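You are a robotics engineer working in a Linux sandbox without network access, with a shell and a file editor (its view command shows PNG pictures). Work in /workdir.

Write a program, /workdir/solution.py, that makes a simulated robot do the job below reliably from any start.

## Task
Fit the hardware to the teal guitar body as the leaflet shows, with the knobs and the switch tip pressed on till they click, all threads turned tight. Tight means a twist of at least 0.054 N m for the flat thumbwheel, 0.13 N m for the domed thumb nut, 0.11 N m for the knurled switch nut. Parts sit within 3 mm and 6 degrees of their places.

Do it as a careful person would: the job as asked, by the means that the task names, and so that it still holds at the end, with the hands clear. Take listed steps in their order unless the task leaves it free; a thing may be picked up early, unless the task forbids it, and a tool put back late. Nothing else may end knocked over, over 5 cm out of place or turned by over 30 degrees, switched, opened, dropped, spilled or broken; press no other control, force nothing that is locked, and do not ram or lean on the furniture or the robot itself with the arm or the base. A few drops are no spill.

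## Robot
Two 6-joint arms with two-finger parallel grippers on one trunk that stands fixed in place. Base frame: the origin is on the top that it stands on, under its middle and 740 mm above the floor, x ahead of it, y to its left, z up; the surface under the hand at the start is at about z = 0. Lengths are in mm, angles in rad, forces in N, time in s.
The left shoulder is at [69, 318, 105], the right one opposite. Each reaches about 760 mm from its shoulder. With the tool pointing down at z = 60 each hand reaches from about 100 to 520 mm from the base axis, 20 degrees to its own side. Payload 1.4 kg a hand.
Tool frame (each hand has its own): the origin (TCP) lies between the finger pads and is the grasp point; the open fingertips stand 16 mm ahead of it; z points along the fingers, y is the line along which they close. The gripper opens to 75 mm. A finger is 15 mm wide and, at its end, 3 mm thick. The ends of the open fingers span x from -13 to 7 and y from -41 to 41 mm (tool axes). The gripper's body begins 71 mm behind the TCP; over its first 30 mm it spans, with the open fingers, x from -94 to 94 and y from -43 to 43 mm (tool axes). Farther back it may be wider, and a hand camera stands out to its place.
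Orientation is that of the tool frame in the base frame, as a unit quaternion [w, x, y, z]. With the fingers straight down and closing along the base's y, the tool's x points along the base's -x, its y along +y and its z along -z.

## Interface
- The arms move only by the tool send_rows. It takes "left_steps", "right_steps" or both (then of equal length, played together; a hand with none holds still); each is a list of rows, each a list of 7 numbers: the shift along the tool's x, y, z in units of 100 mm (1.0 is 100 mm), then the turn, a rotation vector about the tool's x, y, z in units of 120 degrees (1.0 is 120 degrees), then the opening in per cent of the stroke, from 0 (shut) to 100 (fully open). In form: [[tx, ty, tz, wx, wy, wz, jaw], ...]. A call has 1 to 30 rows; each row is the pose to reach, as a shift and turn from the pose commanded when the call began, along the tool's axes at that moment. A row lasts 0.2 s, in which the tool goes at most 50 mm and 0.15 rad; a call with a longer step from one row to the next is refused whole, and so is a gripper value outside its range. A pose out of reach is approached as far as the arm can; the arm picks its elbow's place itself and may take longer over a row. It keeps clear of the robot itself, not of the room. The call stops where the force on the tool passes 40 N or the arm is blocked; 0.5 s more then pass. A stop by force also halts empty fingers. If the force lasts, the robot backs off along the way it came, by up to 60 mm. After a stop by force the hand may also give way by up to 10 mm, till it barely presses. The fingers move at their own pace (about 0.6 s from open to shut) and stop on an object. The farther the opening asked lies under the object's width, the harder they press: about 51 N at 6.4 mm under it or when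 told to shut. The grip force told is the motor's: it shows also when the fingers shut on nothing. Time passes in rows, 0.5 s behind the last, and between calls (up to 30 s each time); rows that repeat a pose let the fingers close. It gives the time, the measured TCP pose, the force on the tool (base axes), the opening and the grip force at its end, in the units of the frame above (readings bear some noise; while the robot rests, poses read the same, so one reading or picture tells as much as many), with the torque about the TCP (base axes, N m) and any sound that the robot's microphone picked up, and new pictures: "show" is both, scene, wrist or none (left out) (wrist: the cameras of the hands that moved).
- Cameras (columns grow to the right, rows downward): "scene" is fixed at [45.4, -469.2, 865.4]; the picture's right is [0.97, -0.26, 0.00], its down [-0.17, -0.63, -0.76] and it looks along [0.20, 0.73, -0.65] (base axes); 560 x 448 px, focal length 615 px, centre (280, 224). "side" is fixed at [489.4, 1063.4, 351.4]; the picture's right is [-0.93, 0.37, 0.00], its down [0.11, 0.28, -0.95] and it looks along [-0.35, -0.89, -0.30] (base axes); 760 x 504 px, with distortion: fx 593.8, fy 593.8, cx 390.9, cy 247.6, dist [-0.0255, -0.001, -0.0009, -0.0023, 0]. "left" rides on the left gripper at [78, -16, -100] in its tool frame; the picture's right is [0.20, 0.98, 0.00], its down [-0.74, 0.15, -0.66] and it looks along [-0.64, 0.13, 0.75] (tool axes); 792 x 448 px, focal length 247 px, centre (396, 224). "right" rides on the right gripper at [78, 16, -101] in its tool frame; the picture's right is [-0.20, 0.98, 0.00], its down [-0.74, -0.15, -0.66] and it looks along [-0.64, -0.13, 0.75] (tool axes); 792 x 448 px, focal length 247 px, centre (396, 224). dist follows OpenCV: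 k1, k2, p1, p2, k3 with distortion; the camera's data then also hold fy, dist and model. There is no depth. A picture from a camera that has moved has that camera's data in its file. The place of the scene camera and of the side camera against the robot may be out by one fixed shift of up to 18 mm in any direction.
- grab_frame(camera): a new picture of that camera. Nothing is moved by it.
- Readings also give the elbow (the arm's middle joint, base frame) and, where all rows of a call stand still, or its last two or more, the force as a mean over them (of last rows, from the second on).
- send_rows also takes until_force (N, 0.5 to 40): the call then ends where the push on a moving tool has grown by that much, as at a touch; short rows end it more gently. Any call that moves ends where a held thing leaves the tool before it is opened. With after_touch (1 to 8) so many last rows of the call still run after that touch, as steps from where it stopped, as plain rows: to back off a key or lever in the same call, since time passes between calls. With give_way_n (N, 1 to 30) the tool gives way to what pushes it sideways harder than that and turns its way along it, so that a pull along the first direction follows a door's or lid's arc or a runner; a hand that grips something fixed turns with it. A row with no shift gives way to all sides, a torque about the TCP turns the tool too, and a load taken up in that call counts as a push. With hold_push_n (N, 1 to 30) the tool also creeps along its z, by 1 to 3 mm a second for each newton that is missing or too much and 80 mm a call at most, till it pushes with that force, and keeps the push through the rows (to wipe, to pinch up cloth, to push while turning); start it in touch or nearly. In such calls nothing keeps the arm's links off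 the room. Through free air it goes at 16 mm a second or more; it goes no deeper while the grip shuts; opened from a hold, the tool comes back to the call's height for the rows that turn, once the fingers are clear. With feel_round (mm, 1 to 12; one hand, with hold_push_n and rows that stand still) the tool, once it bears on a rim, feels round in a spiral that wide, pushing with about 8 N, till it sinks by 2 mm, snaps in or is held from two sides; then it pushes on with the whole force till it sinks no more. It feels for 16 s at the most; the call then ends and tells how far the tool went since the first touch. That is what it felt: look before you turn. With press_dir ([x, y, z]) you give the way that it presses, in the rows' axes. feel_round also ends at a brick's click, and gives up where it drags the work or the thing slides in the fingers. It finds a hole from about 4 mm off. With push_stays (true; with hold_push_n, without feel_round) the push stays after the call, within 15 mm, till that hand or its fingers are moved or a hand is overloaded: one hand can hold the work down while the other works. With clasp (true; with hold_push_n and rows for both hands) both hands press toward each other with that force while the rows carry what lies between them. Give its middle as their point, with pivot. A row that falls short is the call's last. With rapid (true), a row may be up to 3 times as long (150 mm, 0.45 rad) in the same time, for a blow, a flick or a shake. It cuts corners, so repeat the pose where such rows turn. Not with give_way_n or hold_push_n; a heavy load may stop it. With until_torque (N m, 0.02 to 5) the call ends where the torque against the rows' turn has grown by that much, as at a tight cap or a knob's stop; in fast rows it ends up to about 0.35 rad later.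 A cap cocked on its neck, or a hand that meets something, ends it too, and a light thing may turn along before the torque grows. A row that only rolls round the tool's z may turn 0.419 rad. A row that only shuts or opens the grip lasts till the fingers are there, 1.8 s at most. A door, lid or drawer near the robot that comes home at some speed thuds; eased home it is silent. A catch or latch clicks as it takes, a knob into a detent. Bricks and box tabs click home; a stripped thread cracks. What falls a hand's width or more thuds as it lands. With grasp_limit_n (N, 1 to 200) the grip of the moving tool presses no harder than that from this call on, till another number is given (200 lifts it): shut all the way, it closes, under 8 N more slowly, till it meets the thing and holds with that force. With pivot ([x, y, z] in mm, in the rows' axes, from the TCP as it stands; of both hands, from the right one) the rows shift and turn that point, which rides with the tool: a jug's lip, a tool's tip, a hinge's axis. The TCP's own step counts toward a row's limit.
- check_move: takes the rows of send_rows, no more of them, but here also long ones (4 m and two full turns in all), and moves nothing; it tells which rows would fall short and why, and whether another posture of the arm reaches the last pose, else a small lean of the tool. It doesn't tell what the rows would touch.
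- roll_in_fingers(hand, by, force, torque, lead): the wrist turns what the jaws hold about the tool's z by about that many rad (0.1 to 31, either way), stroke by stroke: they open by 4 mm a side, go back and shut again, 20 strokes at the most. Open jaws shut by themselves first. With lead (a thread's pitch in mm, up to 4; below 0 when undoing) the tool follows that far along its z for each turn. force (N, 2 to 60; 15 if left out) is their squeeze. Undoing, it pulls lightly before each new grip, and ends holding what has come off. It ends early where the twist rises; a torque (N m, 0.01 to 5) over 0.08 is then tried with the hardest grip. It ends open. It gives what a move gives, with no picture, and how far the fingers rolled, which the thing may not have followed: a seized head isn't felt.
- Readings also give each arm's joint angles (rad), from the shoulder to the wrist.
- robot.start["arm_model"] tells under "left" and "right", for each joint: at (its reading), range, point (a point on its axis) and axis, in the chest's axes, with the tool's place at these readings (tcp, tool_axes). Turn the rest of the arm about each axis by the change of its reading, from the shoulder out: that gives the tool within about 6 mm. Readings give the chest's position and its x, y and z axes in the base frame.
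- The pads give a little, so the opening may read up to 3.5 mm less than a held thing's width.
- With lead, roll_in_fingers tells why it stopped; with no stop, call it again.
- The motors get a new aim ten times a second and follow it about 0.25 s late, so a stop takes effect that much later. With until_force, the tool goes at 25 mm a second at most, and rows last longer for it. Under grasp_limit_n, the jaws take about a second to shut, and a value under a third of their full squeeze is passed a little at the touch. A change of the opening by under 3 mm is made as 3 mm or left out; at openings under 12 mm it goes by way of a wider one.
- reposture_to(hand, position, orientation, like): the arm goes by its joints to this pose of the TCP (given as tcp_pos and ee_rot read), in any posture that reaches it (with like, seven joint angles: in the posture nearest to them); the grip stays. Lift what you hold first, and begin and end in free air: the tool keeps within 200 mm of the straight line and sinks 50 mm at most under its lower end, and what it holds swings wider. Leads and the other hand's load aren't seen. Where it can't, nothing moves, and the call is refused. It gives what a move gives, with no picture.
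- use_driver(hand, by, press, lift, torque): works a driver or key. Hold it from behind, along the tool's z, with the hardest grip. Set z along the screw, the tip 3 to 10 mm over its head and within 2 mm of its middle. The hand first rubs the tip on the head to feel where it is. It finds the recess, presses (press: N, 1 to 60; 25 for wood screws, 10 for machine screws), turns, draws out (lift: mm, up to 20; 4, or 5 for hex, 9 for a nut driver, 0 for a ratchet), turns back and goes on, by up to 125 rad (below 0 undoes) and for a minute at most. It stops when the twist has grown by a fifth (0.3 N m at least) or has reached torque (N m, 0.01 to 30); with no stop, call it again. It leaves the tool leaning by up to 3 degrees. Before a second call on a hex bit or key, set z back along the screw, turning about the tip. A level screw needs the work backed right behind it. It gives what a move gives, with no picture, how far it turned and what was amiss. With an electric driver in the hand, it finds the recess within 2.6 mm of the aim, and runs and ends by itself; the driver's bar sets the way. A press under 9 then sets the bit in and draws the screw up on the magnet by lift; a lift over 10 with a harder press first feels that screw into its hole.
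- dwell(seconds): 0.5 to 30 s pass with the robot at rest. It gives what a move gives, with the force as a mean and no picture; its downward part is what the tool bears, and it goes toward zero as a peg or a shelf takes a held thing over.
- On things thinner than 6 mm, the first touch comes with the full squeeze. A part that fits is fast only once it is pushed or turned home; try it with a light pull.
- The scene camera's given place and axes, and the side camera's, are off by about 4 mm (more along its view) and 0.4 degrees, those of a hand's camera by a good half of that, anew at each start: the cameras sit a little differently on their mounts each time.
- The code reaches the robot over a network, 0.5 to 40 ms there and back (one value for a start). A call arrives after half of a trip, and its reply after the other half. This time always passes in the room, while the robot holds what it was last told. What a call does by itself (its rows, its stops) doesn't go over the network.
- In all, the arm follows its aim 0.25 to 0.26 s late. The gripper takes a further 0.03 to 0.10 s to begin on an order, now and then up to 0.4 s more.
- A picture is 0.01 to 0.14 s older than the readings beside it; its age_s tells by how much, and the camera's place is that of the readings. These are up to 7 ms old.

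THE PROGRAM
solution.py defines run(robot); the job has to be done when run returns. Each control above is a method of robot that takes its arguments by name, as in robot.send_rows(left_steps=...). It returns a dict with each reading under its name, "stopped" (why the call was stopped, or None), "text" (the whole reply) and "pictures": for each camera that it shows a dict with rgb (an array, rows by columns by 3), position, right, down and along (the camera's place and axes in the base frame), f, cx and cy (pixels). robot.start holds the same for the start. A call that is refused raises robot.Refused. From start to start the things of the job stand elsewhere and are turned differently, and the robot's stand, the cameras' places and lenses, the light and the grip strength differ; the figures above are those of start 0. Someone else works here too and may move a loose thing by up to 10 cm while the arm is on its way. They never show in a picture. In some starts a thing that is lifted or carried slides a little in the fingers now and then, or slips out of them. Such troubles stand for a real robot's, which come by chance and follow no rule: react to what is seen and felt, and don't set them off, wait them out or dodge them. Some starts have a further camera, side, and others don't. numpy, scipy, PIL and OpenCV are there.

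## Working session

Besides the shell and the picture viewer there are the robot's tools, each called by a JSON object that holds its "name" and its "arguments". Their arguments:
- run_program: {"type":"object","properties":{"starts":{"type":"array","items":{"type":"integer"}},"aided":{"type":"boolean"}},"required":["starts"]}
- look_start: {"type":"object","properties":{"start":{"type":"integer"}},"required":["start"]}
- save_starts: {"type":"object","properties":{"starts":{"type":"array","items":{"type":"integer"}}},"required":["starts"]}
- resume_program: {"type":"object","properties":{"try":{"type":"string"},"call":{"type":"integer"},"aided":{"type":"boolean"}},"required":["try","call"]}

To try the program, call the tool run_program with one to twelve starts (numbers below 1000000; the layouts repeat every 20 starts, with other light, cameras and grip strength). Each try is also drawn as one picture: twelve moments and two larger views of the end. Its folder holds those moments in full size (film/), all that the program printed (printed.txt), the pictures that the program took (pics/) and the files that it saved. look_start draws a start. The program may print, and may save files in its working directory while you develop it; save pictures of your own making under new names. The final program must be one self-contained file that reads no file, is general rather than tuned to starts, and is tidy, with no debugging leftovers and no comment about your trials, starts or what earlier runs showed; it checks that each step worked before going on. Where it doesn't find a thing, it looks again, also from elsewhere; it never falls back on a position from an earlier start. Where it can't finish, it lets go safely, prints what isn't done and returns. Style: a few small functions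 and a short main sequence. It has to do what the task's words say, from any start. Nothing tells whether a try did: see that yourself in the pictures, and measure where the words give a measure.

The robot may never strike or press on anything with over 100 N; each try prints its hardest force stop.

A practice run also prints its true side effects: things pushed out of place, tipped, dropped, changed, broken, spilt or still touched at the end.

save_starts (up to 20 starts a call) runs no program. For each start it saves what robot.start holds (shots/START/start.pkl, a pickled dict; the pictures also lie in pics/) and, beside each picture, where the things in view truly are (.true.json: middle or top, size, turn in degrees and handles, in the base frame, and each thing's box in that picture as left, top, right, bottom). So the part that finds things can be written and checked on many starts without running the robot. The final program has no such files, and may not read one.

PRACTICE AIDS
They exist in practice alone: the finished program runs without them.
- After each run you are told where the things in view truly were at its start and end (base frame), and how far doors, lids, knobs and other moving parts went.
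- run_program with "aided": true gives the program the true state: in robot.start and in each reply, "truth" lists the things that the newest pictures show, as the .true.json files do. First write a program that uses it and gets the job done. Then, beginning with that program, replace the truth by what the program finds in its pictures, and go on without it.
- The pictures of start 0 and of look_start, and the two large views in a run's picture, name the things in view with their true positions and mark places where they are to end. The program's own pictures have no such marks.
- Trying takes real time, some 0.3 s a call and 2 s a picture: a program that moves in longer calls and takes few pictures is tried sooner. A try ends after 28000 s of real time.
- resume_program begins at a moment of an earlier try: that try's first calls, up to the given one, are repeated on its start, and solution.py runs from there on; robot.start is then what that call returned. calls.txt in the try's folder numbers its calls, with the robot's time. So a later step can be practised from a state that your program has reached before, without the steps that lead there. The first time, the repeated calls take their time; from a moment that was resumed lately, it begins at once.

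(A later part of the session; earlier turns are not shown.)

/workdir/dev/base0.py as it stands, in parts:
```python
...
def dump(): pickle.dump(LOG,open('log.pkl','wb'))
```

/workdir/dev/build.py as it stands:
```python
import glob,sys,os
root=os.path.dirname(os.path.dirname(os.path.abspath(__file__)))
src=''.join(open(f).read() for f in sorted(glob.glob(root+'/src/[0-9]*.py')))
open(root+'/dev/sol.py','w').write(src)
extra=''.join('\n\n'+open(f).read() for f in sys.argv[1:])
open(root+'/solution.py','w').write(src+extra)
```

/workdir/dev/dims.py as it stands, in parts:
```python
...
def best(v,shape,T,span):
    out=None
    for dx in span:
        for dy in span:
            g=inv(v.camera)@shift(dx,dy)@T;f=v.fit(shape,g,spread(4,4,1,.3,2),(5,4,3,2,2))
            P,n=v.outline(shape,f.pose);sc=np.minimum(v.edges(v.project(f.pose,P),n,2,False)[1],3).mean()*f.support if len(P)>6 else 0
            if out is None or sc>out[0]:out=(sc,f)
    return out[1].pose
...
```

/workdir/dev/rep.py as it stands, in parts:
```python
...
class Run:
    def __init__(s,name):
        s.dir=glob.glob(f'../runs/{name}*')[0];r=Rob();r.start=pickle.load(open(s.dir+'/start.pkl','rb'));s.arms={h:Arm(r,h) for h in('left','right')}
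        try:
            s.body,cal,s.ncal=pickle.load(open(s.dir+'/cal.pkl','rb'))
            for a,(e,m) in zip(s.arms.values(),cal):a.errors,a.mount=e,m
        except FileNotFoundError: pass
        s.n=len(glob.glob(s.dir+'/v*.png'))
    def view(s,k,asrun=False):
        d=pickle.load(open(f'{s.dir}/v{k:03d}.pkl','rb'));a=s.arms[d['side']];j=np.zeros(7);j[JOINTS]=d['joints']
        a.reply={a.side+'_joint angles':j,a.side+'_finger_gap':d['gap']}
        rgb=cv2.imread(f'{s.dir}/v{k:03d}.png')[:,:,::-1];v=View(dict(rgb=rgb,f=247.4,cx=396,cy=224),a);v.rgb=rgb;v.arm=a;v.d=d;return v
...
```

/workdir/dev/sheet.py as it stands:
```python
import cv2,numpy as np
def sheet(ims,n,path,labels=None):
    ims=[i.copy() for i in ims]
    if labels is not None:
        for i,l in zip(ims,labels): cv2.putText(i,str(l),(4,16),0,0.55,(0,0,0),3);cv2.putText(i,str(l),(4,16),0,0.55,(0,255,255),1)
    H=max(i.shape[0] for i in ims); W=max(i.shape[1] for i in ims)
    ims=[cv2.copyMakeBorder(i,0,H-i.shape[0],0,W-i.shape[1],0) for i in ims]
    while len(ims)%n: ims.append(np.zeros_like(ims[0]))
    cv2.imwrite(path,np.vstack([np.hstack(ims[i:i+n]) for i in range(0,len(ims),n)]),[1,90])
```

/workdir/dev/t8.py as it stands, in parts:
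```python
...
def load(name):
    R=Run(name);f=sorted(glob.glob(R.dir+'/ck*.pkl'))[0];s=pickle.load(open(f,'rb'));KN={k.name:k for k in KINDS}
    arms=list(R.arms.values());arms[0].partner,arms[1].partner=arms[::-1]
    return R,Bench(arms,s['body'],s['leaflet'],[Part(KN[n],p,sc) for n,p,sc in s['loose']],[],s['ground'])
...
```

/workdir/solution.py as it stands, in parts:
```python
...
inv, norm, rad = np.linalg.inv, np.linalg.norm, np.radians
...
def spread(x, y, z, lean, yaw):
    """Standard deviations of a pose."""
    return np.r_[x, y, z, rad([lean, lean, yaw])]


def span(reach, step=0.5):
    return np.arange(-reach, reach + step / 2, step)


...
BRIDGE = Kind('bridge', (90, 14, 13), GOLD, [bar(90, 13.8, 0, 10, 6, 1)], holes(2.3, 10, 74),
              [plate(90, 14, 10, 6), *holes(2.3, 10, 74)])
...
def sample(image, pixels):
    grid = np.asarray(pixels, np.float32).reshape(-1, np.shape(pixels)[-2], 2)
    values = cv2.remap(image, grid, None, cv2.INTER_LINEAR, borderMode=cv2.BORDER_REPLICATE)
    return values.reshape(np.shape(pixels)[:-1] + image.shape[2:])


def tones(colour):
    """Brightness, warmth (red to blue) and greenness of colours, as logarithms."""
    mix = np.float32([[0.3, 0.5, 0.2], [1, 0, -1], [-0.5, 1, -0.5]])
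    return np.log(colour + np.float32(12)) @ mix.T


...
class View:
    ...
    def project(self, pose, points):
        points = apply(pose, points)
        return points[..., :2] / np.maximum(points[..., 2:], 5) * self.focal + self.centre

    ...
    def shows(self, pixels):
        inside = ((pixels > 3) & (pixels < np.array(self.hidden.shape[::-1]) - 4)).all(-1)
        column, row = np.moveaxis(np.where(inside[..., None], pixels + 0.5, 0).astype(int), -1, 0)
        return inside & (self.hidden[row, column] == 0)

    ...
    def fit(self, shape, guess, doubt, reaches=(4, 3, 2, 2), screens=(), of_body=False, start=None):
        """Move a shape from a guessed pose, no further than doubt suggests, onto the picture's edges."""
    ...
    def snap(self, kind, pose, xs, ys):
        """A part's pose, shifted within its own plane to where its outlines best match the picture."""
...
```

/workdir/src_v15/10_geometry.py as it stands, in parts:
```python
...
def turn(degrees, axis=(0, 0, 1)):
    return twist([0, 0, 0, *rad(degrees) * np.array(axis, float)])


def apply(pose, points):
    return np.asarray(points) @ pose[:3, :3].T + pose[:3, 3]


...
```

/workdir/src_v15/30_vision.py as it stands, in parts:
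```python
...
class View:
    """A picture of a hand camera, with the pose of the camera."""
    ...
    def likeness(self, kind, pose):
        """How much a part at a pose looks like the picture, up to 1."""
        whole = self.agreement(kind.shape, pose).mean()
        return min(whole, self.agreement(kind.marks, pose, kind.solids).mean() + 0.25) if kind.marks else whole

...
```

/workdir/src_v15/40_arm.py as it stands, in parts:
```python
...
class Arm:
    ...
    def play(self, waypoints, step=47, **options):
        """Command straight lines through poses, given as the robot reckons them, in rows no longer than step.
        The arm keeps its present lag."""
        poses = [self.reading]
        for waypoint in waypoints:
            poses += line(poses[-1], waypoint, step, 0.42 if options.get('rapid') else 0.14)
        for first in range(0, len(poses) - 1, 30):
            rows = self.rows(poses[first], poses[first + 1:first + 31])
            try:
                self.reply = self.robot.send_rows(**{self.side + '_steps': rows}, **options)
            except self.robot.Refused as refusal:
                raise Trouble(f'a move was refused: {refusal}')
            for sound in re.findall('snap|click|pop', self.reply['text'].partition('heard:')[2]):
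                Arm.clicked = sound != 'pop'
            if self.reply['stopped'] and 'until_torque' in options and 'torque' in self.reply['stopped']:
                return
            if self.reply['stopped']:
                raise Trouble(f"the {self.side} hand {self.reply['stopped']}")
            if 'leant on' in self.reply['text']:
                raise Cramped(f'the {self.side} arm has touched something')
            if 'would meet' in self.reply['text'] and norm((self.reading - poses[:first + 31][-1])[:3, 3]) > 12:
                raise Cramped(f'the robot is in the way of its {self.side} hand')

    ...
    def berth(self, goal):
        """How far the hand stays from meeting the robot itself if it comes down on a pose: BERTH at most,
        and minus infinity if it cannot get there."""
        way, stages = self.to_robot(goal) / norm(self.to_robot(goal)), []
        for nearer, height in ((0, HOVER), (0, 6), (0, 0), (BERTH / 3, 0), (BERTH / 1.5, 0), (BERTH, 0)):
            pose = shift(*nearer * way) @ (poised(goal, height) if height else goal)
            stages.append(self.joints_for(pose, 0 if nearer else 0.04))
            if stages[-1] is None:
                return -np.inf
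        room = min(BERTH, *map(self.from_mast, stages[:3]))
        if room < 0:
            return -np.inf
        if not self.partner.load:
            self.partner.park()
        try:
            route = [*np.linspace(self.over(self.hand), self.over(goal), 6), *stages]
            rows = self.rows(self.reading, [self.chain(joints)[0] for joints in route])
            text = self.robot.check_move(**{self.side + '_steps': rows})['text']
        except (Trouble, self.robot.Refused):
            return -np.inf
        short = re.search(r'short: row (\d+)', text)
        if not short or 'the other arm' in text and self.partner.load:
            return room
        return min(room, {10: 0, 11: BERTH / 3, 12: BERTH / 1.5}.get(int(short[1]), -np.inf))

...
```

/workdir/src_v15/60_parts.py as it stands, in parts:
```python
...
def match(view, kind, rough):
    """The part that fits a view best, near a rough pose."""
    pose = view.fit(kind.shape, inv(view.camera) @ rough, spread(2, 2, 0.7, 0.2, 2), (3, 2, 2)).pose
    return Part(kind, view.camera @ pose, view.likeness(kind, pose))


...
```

View /workdir/view/a.png

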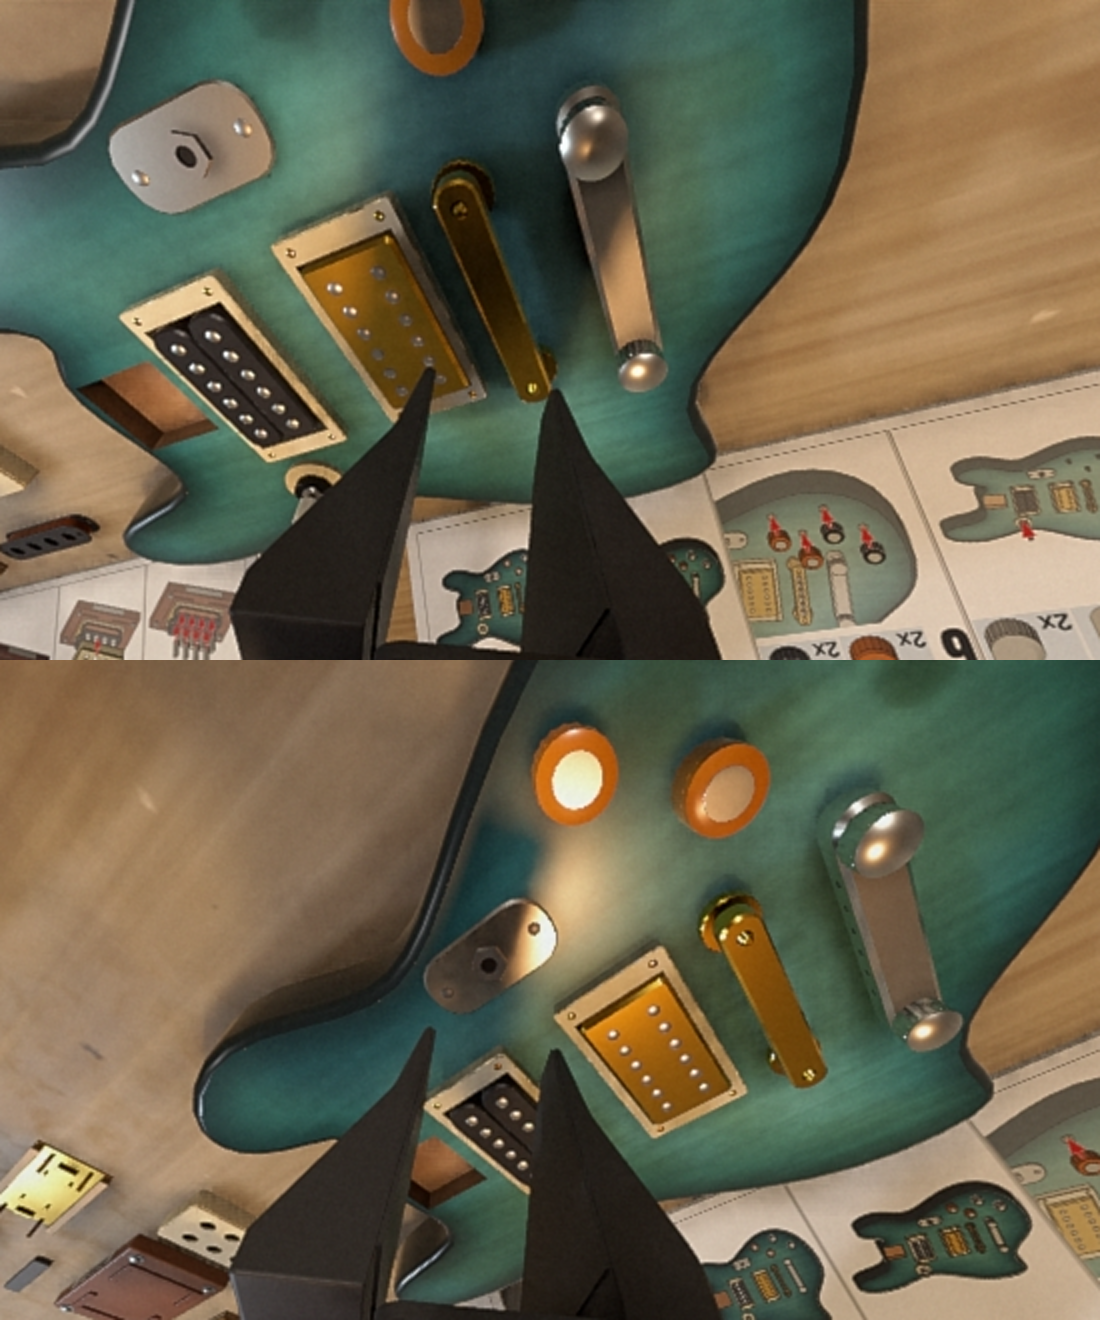

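```bash
cd /workdir; python3 - <<'E'
import glob,os,cv2,numpy as np
d='/workdir/runs/069_start503'
calls=[l.split() for l in open(d+'/calls.txt')]
g=[(int(c[0]),float(c[1])) for c in calls if c[3]=='grab_frame']
p=sorted(glob.glob(d+'/pics/*.png'),key=lambda f:int(os.path.basename(f).split('_')[0]))
p=p[len(p)-len(g):]
sel=[(c,t,f) for (c,t),f in zip(g,p) if 930<t<1200]
print(len(sel))
tiles=[]
for c,t,f in sel:
    im=cv2.resize(cv2.imread(f)[0:330,136:656],None,fx=.5,fy=.5,interpolation=cv2.INTER_AREA)
    cv2.putText(im,f'{c} {t:.0f}s',(3,14),0,0.5,(0,255,255),1);tiles.append(im)
while len(tiles)%7: tiles.append(0*tiles[0])
cv2.imwrite('/workdir/view/a.png',np.vstack([np.hstack(tiles[i:i+7]) for i in range(0,len(tiles),7)]))
E
```

```text
40
```

View /workdir/view/a.png

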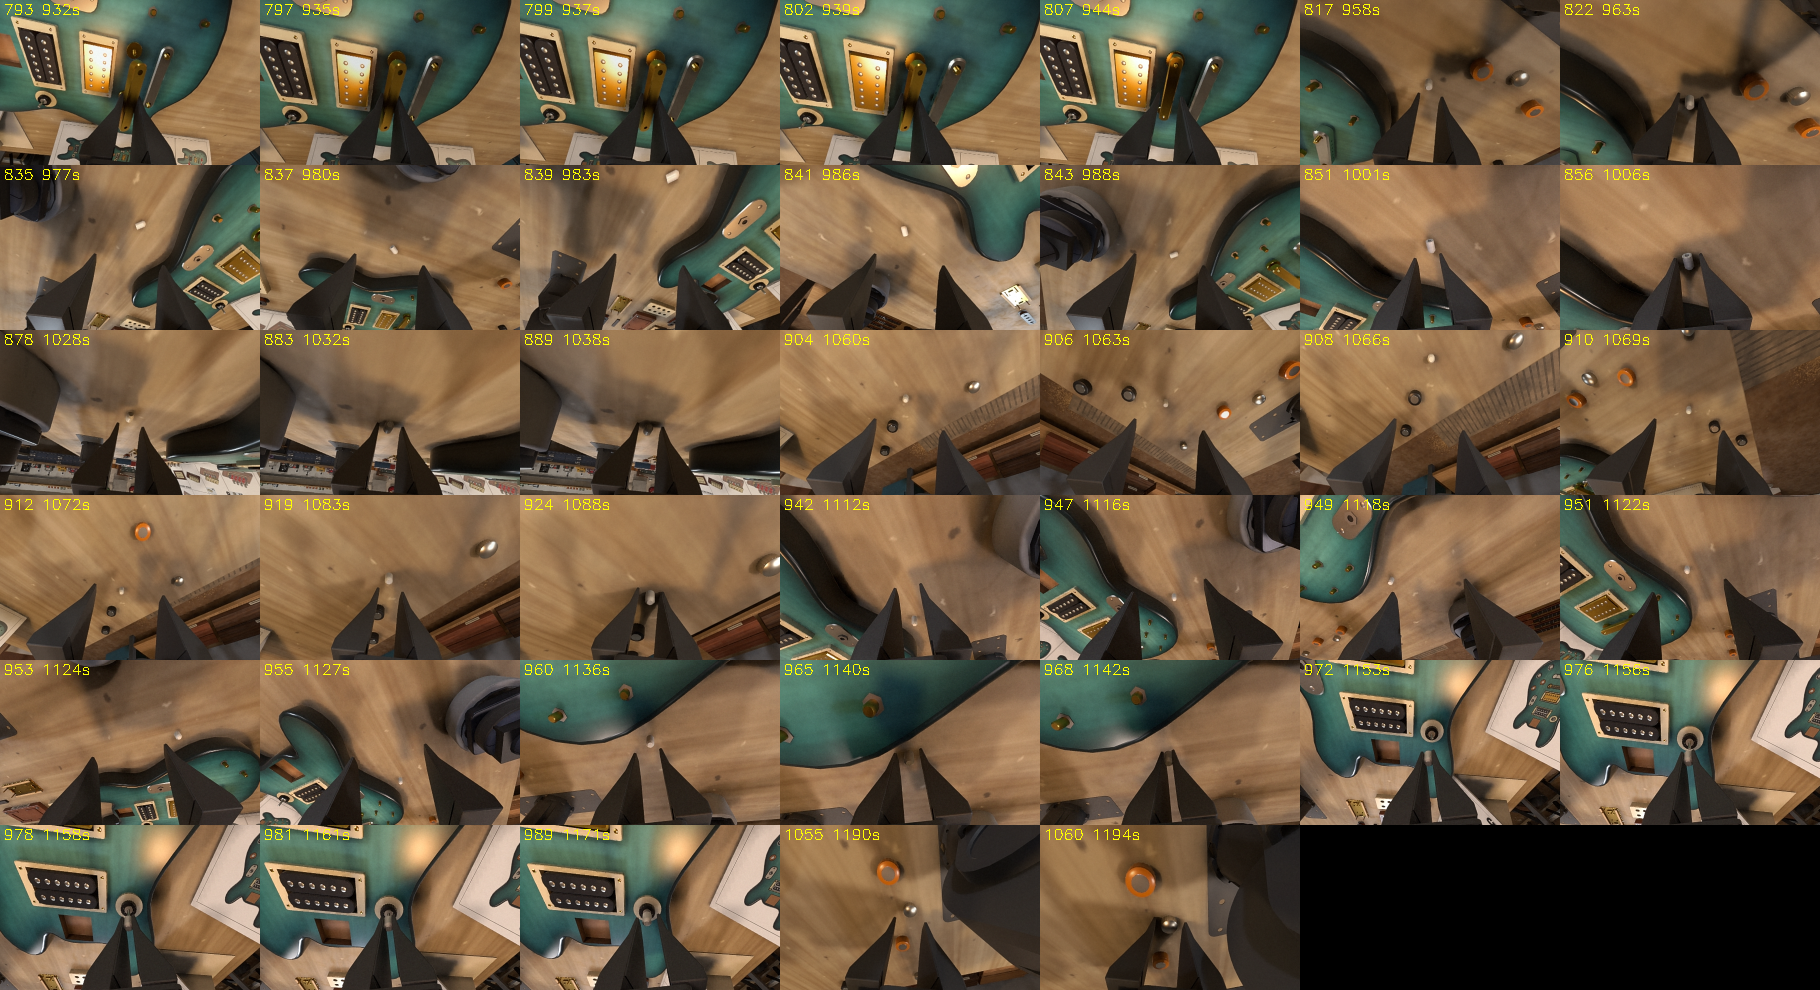

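```bash
cd /workdir; cat > /tmp/strip.py <<'E'
import glob,os,cv2,numpy as np,sys
d='/workdir/runs/'+sys.argv[1];a,b=map(float,sys.argv[2:4]);n=int(sys.argv[4]) if len(sys.argv)>4 else 4
calls=[l.split() for l in open(d+'/calls.txt')]
g=[(int(c[0]),float(c[1])) for c in calls if c[3]=='grab_frame']
p=sorted(glob.glob(d+'/pics/*.png'),key=lambda f:int(os.path.basename(f).split('_')[0]))
p=p[len(p)-len(g):]
sel=[(c,t,f) for (c,t),f in zip(g,p) if a<t<b]
tiles=[];s=1900/n/520
for c,t,f in sel:
    im=cv2.resize(cv2.imread(f)[0:330,136:656],None,fx=s,fy=s,interpolation=cv2.INTER_AREA)
    cv2.putText(im,f'{c} {t:.0f}s '+os.path.basename(f),(3,14),0,0.5,(0,255,255),1);tiles.append(im)
while len(tiles)%n: tiles.append(0*tiles[0])
cv2.imwrite('/workdir/view/a.png',np.vstack([np.hstack(tiles[i:i+n]) for i in range(0,len(tiles),n)]))
E
python3 /tmp/strip.py 069_start503 820 933 5; awk '$2>840 && $2<935' runs/069_start503/calls.txt | tr '\n' ';' | sed 's/ s / /g; s/send_rows/r/g; s/grab_frame/G/g; s/check_move/c/g'
```

```text
713 842.7 r;714 844.1 r;715 845.8 r;716 846.7 r;717 847.5 r;718 848.3 r;719 849.3 r;720 850.2 r;721 850.3 c;722 855.7 r;723 857.5 r;724 857.5 G;725 858.6 r;726 859.5 r;727 860.5 r;728 862.0 r;729 862.0 G;730 863.0 r;731 864.0 r;732 864.0 G;733 865.5 r;734 869.1 r;735 869.1 G;736 870.0 r;737 871.0 r;738 872.3 r;739 872.3 G;740 873.8 r;741 873.8 G;742 875.1 r;743 876.4 r;744 876.4 G;745 878.2 r;746 879.1 r;747 879.9 r;748 880.0 G;749 880.9 r;750 881.7 r;751 881.8 c;752 884.5 r;753 886.3 r;754 886.3 G;755 887.5 r;756 888.4 r;757 889.4 r;758 890.9 r;759 891.0 G;760 892.0 r;761 893.0 r;762 893.0 G;763 893.8 r;764 895.0 r;765 895.7 r;766 896.9 r;767 898.0 r;768 900.2 r;769 900.2 G;770 903.0 r;771 903.1 G;772 905.9 r;773 906.0 G;774 908.8 r;775 908.8 G;776 911.7 r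;777 911.7 G;778 915.8 r;779 915.9 c;780 918.0 r;781 919.7 r;782 919.8 G;783 920.8 r;784 921.7 r;785 922.7 r;786 924.2 r;787 924.2 G;788 925.2 r;789 926.2 r;790 926.3 G;791 927.7 r;792 931.7 r;793 931.8 G;794 932.8 r;795 933.7 r;
```

View /workdir/view/a.png

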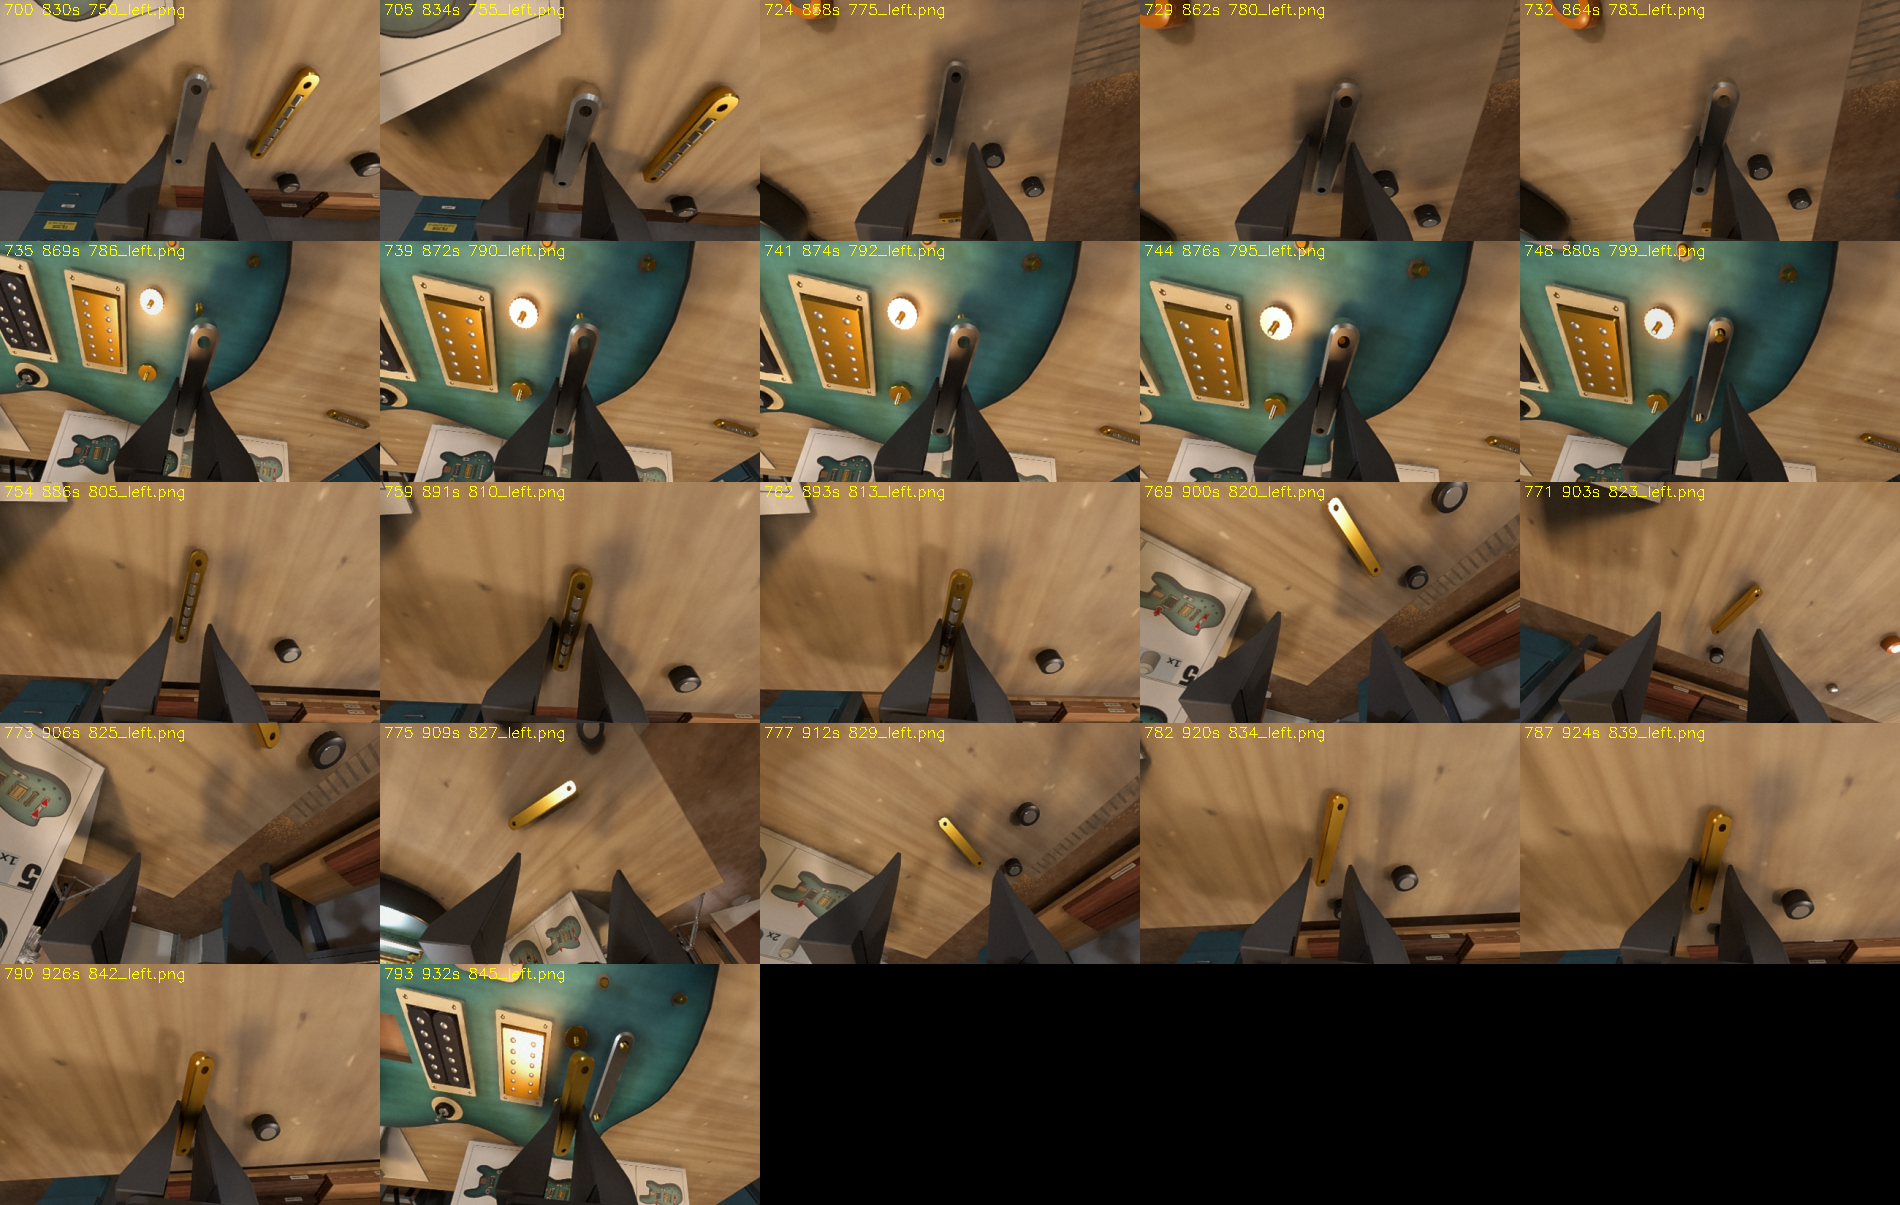

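```bash
cd /workdir; grep -h "^ROUND" runs/*/log.txt | python3 -c "
import sys,re,collections
C=collections.defaultdict(list)
for l in sys.stdin:
    k=re.match(r'ROUND (.*?) t ',l)[1]
    t=re.findall(r'\], ([-\d.]+)\)',l.split('truth')[-1])
    if t: C[k].append(max(round(float(x)) for x in t))
for k,v in C.items(): print(k,sorted(v))
"; grep -l "^ROUND \(ring\|tailpiece\|saddle\|bridge\)" runs/*/log.txt | wc -l; grep -H "^ROUND \(ring\|tailpiece\|bridge\)" runs/*/log.txt | grep "1[678][0-9]\(\.[0-9]\)\?)" | cut -c1-230; cat src/30_vision.py
```

```text
14
runs/041_start105/log.txt:ROUND tailpiece views 101 105 seen (0, array([153.04, -20.58]), 0.8) truth [('tailpiece', [152.0, -25.0, 7.0], 0), ('orange knob', [224.0, -50.0, 8.0], 180)]


# ------------------------------------------------------------------ fitting shapes to pictures

def teal(colour):
    return (colour[..., 1] - colour[..., 0]) / (colour[..., 1] + colour[..., 0] + 20)


def sample(image, pixels):
    grid = np.asarray(pixels, np.float32).reshape(-1, np.shape(pixels)[-2], 2)
    values = cv2.remap(image, grid, None, cv2.INTER_LINEAR, borderMode=cv2.BORDER_REPLICATE)
    return values.reshape(np.shape(pixels)[:-1] + image.shape[2:])


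def tones(colour):
    """Brightness, warmth (red to blue) and greenness of colours, as logarithms."""
    mix = np.float32([[0.3, 0.5, 0.2], [1, 0, -1], [-0.5, 1, -0.5]])
    return np.log(colour + np.float32(12)) @ mix.T


def grain(image, faint):
    """The direction of the edges in an image, as complex numbers of twice its angle and a size up to 1."""
    down, across = (cv2.Sobel(image, cv2.CV_32F, *order, scale=1 / 8).reshape(*image.shape[:2], -1)
                    for order in ((0, 1), (1, 0)))
    return ((across + 1j * down) ** 2).sum(2) / ((across ** 2 + down ** 2).sum(2) + faint ** 2)


def colour_grain(image):
    return grain(tones(image) * np.float32([1, 1.5, 1.5]), 0.025)


@dataclass
class Fit:
    pose: np.ndarray        # in the camera's frame
    weight: np.ndarray      # what the edges tell about a twist of that pose
    edges: int              # points of the outline that lie on an edge
    support: float          # their share of the visible outline


class View:
    """A picture of a hand camera, with the pose of the camera."""

    def __init__(self, picture, arm):
        self.image = cv2.GaussianBlur(picture['rgb'].astype(np.float32), (0, 0), 0.6)
        self.focal, self.centre = picture['f'], np.array([picture['cx'], picture['cy']]) - 0.5
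        self.joints, self.gap, self.camera = arm.joints, arm.gap, arm.hand @ arm.mount
        self.hidden = np.zeros(self.image.shape[:2], np.uint8)
        self.hidden[300:, 170:620] = 1
        self.hide(fingers(self.gap), inv(arm.mount))

    def grain(self):
        lines = colour_grain(self.image)
        return np.dstack([lines.real, lines.imag])

    def bench_tones(self):
        colours = tones(self.image[:200:4, ::4]).reshape(-1, 3)
        wooden = (colours[:, 1] > 0.1) & (colours[:, 2] < 0.1)
        return np.median(colours[wooden] if wooden.any() else colours, axis=0)

    def project(self, pose, points):
        points = apply(pose, points)
        return points[..., :2] / np.maximum(points[..., 2:], 5) * self.focal + self.centre

    def hull(self, pose, points):
        return cv2.convexHull(np.round(self.project(pose, points)).astype(np.int32))

    def hide(self, shape, pose):
        for solid in shape:
            cv2.fillConvexPoly(self.hidden, self.hull(pose, solid), 1)
            cv2.polylines(self.hidden, [self.hull(pose, solid)], True, 1, 5)

    def shows(self, pixels):
        inside = ((pixels > 3) & (pixels < np.array(self.hidden.shape[::-1]) - 4)).all(-1)
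        column, row = np.moveaxis(np.where(inside[..., None], pixels + 0.5, 0).astype(int), -1, 0)
        return inside & (self.hidden[row, column] == 0)

    def rim(self, pose):
        """Points at which the sight passes over the body's far edge, and their outward normals in the picture."""
        sides = np.roll(BODY_OUTLINE, -1, 0) - BODY_OUTLINE
        k, share = np.array([(k, at / length) for k, length in enumerate(norm(sides, axis=1))
                             for at in np.arange(1.5, length, 3)]).T
        along = np.c_[sides, 0 * sides[:, 0]][k.astype(int)]
        centres = np.c_[BODY_OUTLINE[k.astype(int)], 0 * k - BODY_ROUNDING - 0.25] + share[:, None] * along
        outward = np.cross(along, inv(pose)[:3, 3] - centres)
        outward /= norm(outward, axis=1)[:, None]
        points, normals = centres + BODY_ROUNDING * outward, outward @ pose[:2, :3].T
        far = (outward[:, 2] > 0.05) & (apply(pose, points)[:, 2] > 30)
        return np.c_[points, normals / norm(normals, axis=1)[:, None], 0 * k][far]

    def outline(self, shape, pose, screens=(), of_body=False):
        """Visible points on a shape's outlines, and their outward normals in the picture."""
        heights = np.full(self.hidden.shape, -1e3, np.float32)
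        for solid in sorted([*shape, *screens], key=lambda points: points[:, 2].max()):
            if np.ptp(solid[:, 2]) > 0 and apply(pose, solid)[:, 2].min() > 10:
                cv2.fillConvexPoly(heights, self.hull(pose, solid), solid[:, 2].max())
        found = [self.rim(pose) if of_body else np.zeros((0, 6))]
        for solid in shape:
            if apply(pose, solid)[:, 2].min() > 10:
                pixels = self.project(pose, solid)
                start = cv2.convexHull(pixels.astype(np.float32), returnPoints=False).ravel()
                end = np.roll(start, -1)
                side = pixels[end] - pixels[start]
                length = norm(side, axis=1) + 1e-9
                along = np.arange(1, min(length.sum(), 3000), 2.0)
                k = np.searchsorted(np.cumsum(length), along)
                share = 1 - (np.cumsum(length)[k] - along) / length[k]
                points = solid[start[k]] + share[:, None] * (solid[end[k]] - solid[start[k]])
                normals = side[k, ::-1] * [1, -1] / length[k, None]
                found.append(np.c_[points, normals, np.full(len(k), solid[:, 2].max())])
        points, normals, top = np.split(np.vstack(found), [3, 5], axis=1)
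        pixels = self.project(pose, points)
        seen = np.flatnonzero(self.shows(pixels))
        outer, inner = (heights[tuple(np.round(pixels[seen] + step * normals[seen]).astype(int).T[::-1])]
                        for step in (2.5, -1.5))
        seen = seen[(outer < points[seen, 2] + 0.5) & (inner < top[seen, 0] + 0.1)]
        return points[seen], normals[seen]

    def edges(self, pixels, normals, reach, on_teal):
        """How far along each normal the likeliest edge lies, and how strong it is."""
        steps = np.arange(-reach - 3, reach + 3.1, 0.5)
        line, across = pixels[:, None] + steps[:, None] * normals[:, None], normals[:, None, ::-1] * [1, -1]
        colours = sum(sample(self.image, line + side * across) for side in (-1, 0, 1)) / 3
        slope = norm(colours[:, 6:-4] - colours[:, 4:-6], axis=2)
        inner, outer, steps = colours[:, 1:-9], colours[:, 9:-1], steps[5:-5]
        strength = slope / np.sqrt(20 + (inner + outer).mean(2) / 2)
        inner, outer = teal(inner[on_teal]), teal(outer[on_teal])
        strength[on_teal] *= np.clip([(outer - inner) / 0.15, outer / 0.1 + 0.5, (0.12 - inner) / 0.1], 0, 1).prod(0)
        peaks = (slope[:, 1:-1] >= slope[:, 2:]) & (slope[:, 1:-1] > slope[:, :-2])
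        strength = strength[:, 1:-1] * peaks * np.exp(-(steps[1:-1] / reach) ** 2)
        row, best = np.arange(len(pixels)), strength.argmax(1)
        left, middle, right = (slope[row, best + k] for k in range(3))
        return steps[best + 1] + 0.25 * (left - right) / np.minimum(left - 2 * middle + right, -1e-6), strength[row, best]

    def fit(self, shape, guess, doubt, reaches=(4, 3, 2, 2), screens=(), of_body=False, start=None):
        """Move a shape from a guessed pose, no further than doubt suggests, onto the picture's edges."""
        pose = guess if start is None else start
        for reach in reaches:
            points, normals = self.outline(shape, pose, screens, of_body)
            if len(points) < 6:
                return Fit(pose, np.zeros((6, 6)), 0, 0.0)
            pixels = self.project(pose, points)
            offset, strength = self.edges(pixels, normals, reach, of_body & (points[:, 2] >= 0))
            goal, trust = (pixels * normals).sum(1) + offset, np.clip(strength / 0.6 - 0.5, 0, 1)
            for _ in range(3):
                seen = apply(pose, points)
                error = goal - (self.project(pose, points) * normals).sum(1)
                pull = np.c_[normals, -(normals * seen[:, :2]).sum(1) / seen[:, 2]] * self.focal / seen[:, 2:]
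                pull = pull @ pose[:3, :3]
                slopes = np.c_[pull, np.cross(points, pull)]
                weights = trust / (1 + (4 * error / reach) ** 2) / (reach / 2) ** 2
                weight = slopes.T @ (slopes * weights[:, None])
                away = untwist(inv(guess) @ pose) / doubt ** 2
                pose = pose @ twist(np.linalg.solve(weight + np.diag(doubt ** -2), slopes.T @ (weights * error) - away))
        hits = trust * (abs(error) < 0.9)
        return Fit(pose, weight, int(hits.sum()), hits.mean())

    def agreement(self, shape, pose, screens=()):
        """How well the picture's edges run along each point of a shape's outlines, from -1 to 1."""
        points, normals = self.outline(shape, pose, screens)
        if len(points) < 4:
            return np.zeros(1)
        pixels, expected = self.project(pose, points), (normals @ [1, -1j]) ** 2
        beside = [sample(self.grain, pixels + side * normals) @ [1, 1j] for side in (-0.5, 0.5)]
        return (beside * expected).real.max(0)

    def snap(self, kind, pose, xs, ys):
        """A part's pose, shifted within its own plane to where its outlines best match the picture."""
        points, normals = self.outline(kind.shape, pose)
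        if len(points) < 4:
            return pose
        shifts = np.array(list(itertools.product(xs, ys, [0])))
        pixels = self.project(pose, points + shifts[:, None])
        match = (sample(self.grain, pixels) @ [1, 1j] * (normals @ [1, -1j]) ** 2).real * self.shows(pixels)
        return pose @ shift(*shifts[match.mean(1).argmax()])

    def likeness(self, kind, pose):
        """How much a part at a pose looks like the picture, up to 1."""
        whole = self.agreement(kind.shape, pose).mean()
        return min(whole, self.agreement(kind.marks, pose, kind.solids).mean() + 0.25) if kind.marks else whole

    def from_above(self, plane, xs, ys):
        """The picture, redrawn on a grid in a plane; and where that is seen."""
        grid = np.stack(np.broadcast_arrays(xs[:, None], ys[None], 0), -1)
        pixels = self.project(inv(self.camera) @ plane, grid)
        return sample(self.image, pixels), self.shows(pixels)Traceback (most recent call last):
  File "<string>", line 5, in <module>
    k=re.match(r'ROUND (.*?) t ',l)[1]
      ~~~~~~~~~~~~~~~~~~~~~~~~~~~~~^^^
TypeError: 'NoneType' object is not subscriptable
```

```bash
cd /workdir; cat > /tmp/lastn.py <<'E'
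import sys,glob,cv2,numpy as np,os
tiles=[]
for r in sys.argv[1:]:
  for d in sorted(glob.glob('/workdir/runs/%s_start*'%r)):
    p=sorted(glob.glob(d+'/pics/*.png'),key=lambda f:int(os.path.basename(f).split('_')[0]))
    im=cv2.imread(p[-1])[20:260,230:560]
    im=(255*(im/255.)**.75).astype(np.uint8)
    cv2.putText(im,d[-12:],(5,14),0,0.5,(0,255,255),1)
    tiles.append(im)
while len(tiles)%6: tiles.append(0*tiles[0])
cv2.imwrite('/workdir/view/last.png',np.vstack([np.hstack(tiles[i:i+6]) for i in range(0,len(tiles),6)]))
E
python3 /tmp/lastn.py 069 065
```

```text
(no output)
```

View /workdir/view/last.png

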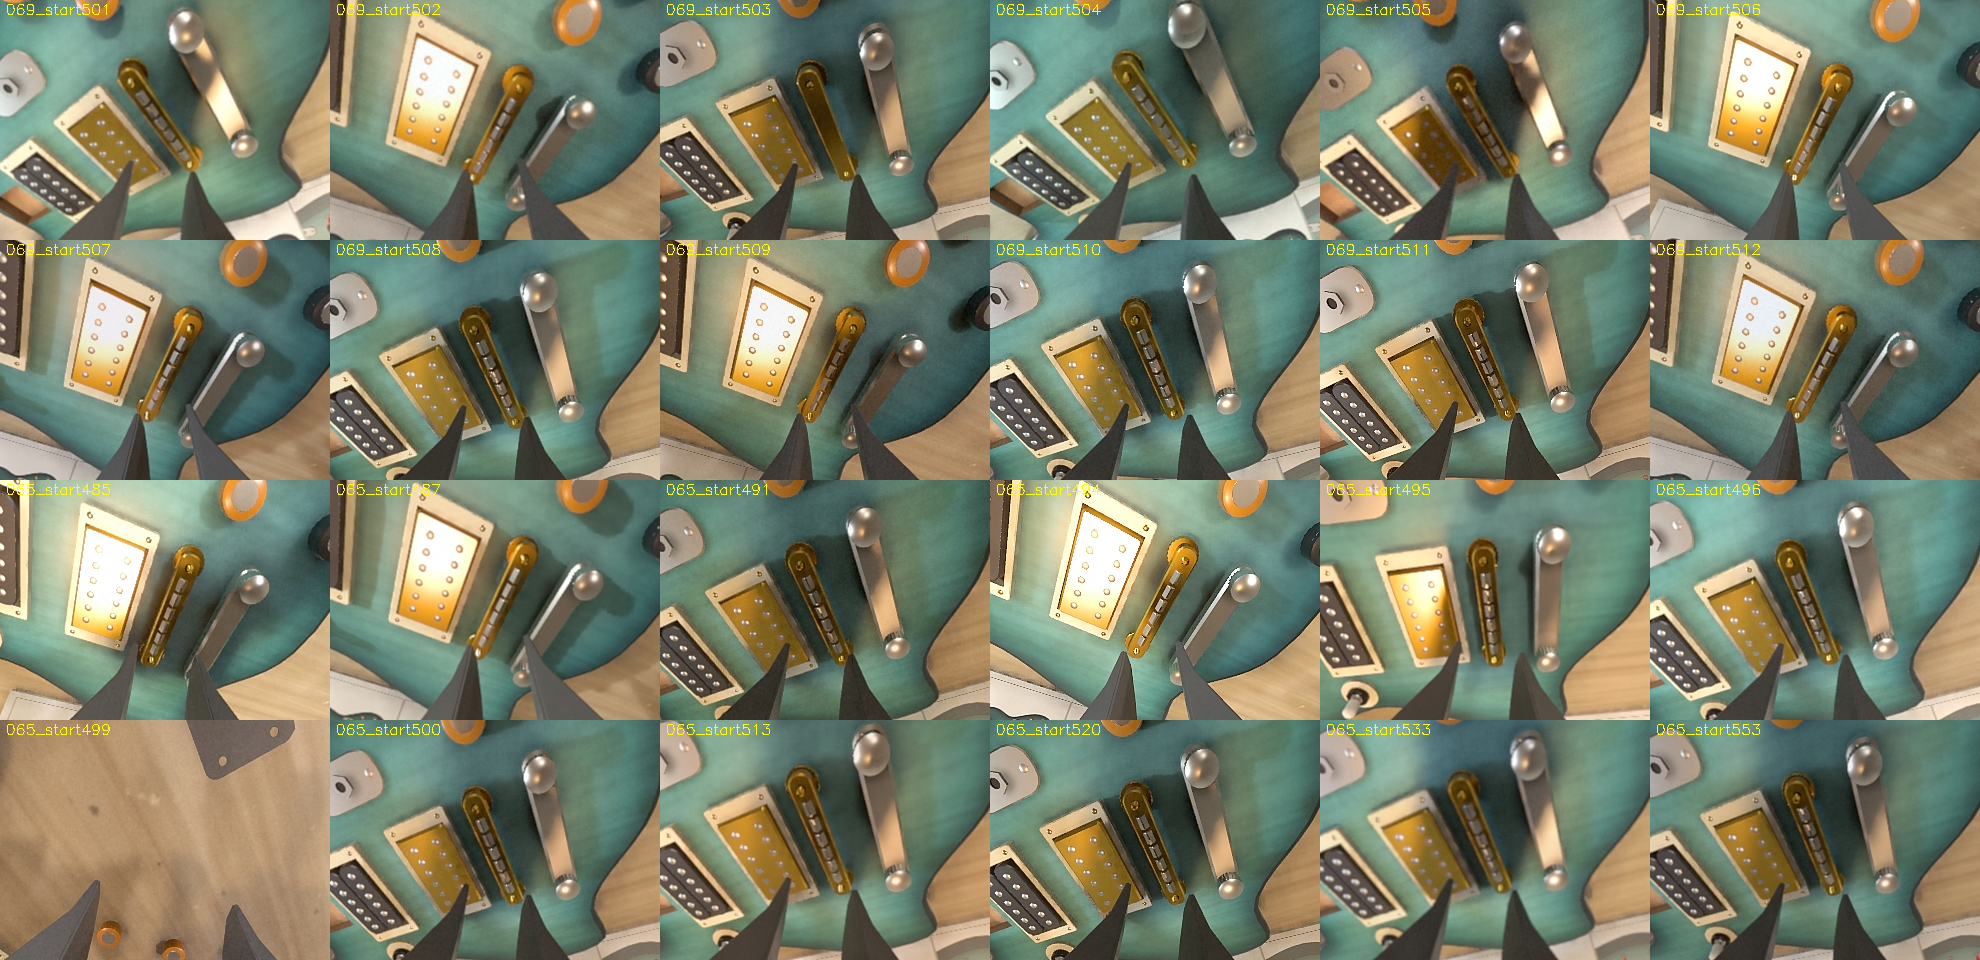

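```bash
cd /workdir; grep -h "^ROUND" runs/*/log.txt | python3 -c "
import sys,re,collections
C=collections.defaultdict(list)
for l in sys.stdin:
    k=re.match(r'ROUND (.*?) (t|views) ',l)[1]
    tr=l.split('truth')[-1]
    t=[b for a,b in re.findall(r'\((.*?)\], ([-\d.]+)\)',tr) if \"'\" not in a or k.split()[-1][:4] in a]
    if t: C[k].append(max(round(float(x)) for x in t))
for k,v in C.items(): print(k,sorted(v))
"
cd dev; python3 build.py; cp ../solution_clean_v15.py ../solution.py; cat > /tmp/sad.py <<'E'
from rep import *
import os
def profile(v,pose):
    line=np.c_[span(30,1),np.zeros(61),np.full(61,12.5)]
    px=v.project(pose,line);ok=v.shows(px)
    return tones(sample(v.image,px)),ok
out=[]
for d in sorted(glob.glob('../runs/0[456]*_start*')):
    if not os.path.exists(d+'/cal.pkl') or not os.path.exists(d+'/v001.pkl'): continue
    try: R=Run(os.path.basename(d))
    except Exception as e: continue
    R.dir=d;prev=False
    for k in range(1,R.n+1):
        try: s=pickle.load(open(f'{d}/v{k:03d}.pkl','rb'))
        except Exception: continue
        isb=bool(s.get('load')) and s['load'][0]=='bridge'
        if isb and not prev:
            v=R.view(k);v.arm.mount=s['mount'];pose=inv(s['mount'])@s['load'][1]
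            pose=v.fit(BRIDGE.shape,v.snap(BRIDGE,pose,span(4),[0]),spread(1,.25,.01,.01,.4),(3,2,2)).pose
            out.append((os.path.basename(d),k,v.rgb,v.hidden,pose,s['mount'],s['load'][1]))
        prev=isb
print(len(out));pickle.dump(out,open('/tmp/sad.pkl','wb'))
E
time PYTHONPATH=.:$PYTHONPATH python3 /tmp/sad.py
```

```text
114
Traceback (most recent call last):
  File "<string>", line 5, in <module>
    k=re.match(r'ROUND (.*?) (t|views) ',l)[1]
      ~~~~~~~~~~~~~~~~~~~~~~~~~~~~~~~~~~~~~^^^
TypeError: 'NoneType' object is not subscriptable

real	0m23.367s
user	0m10.893s
sys	0m2.565s
```

```bash
cd /workdir; grep -h "^ROUND \(ring\|tailpiece\|bridge\)" runs/*/log.txt | sed 's/seen.*truth//; s/views [0-9 ]*//' | cut -c1-150 | sort | awk '{print $2, $NF}' | sort | uniq -c | tr '\n' ';'; cd dev; cat > /tmp/sad2.py <<'E'
from rep import *
out=pickle.load(open('/tmp/sad.pkl','rb'))
class A: pass
def mk(rgb,mount,gap=12.3):
    a=A();a.joints=None;a.gap=gap;a.hand=np.eye(4);a.mount=mount
    return View(dict(rgb=rgb,f=247.4,cx=396,cy=224),a)
items=[(n,k,mk(rgb,m),pose) for n,k,rgb,h,pose,m,ld in out]
ref=[o for o in out if o[5][1,3]*0==0 and 'start' in o[0]]
lm=[o for o in out if o[5][1,3]<0] ; print(len(lm),out[0][5][:3,3],out[-1][5][:3,3])
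for f in ('813','842','845','849','851'):
    p=glob.glob(f'../runs/069_start503/pics/{f}_left.png')
    if not p: continue
    rgb=cv2.imread(p[0])[:,:,::-1];best=None
    for o in out[-14:]:
        v=mk(rgb,o[5]);pose=v.snap(BRIDGE,inv(o[5])@o[6],span(5),span(3))
        pose=v.fit(BRIDGE.shape,pose,spread(1,1,.01,.01,1),(3,2,2)).pose;l=v.likeness(BRIDGE,pose)
        if best is None or l>best[0]: best=(l,v,pose)
    items.append(('503_'+f,0,best[1],best[2]));print(f,best[0])
pickle.dump(items,open('/tmp/sad_items.pkl','wb'))
tiles=[]
for n,k,v,pose in items[-5:]+items[:-5:3]:
    if apply(inv(pose),[0,0,0])[0]<0: pose=pose@turn(180)
    g=np.stack(np.broadcast_arrays(span(45,.25)[None],span(10,.25)[:,None],12.5),-1)
    px=v.project(pose,g);im=sample(v.image,px)*np.where(v.shows(px),1,.4)[...,None]
    im=np.ascontiguousarray((255*(im/255)**.7)[:,:,::-1].astype(np.uint8));cv2.putText(im,n[-8:],(2,12),0,.4,(0,255,255));tiles.append(im)
while len(tiles)%5: tiles.append(0*tiles[0])
cv2.imwrite('/workdir/view/a.png',np.vstack([np.hstack(tiles[i:i+5]) for i in range(0,len(tiles),5)]))
E
PYTHONPATH=.:$PYTHONPATH python3 /tmp/sad2.py
```

```text
     13 bridge 0)];      5 bridge 90)];      4 bridge [];      1 ring 0)];     16 tailpiece 0)];      1 tailpiece 180)];70 [-76.26 -15.11 114.63] [-79.5  -14.62 115.87]
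813 0.8470157894029685
842 0.48546013163571766
845 0.3905244821109021
849 0.39540302855733267
851 0.4508339399973553
```

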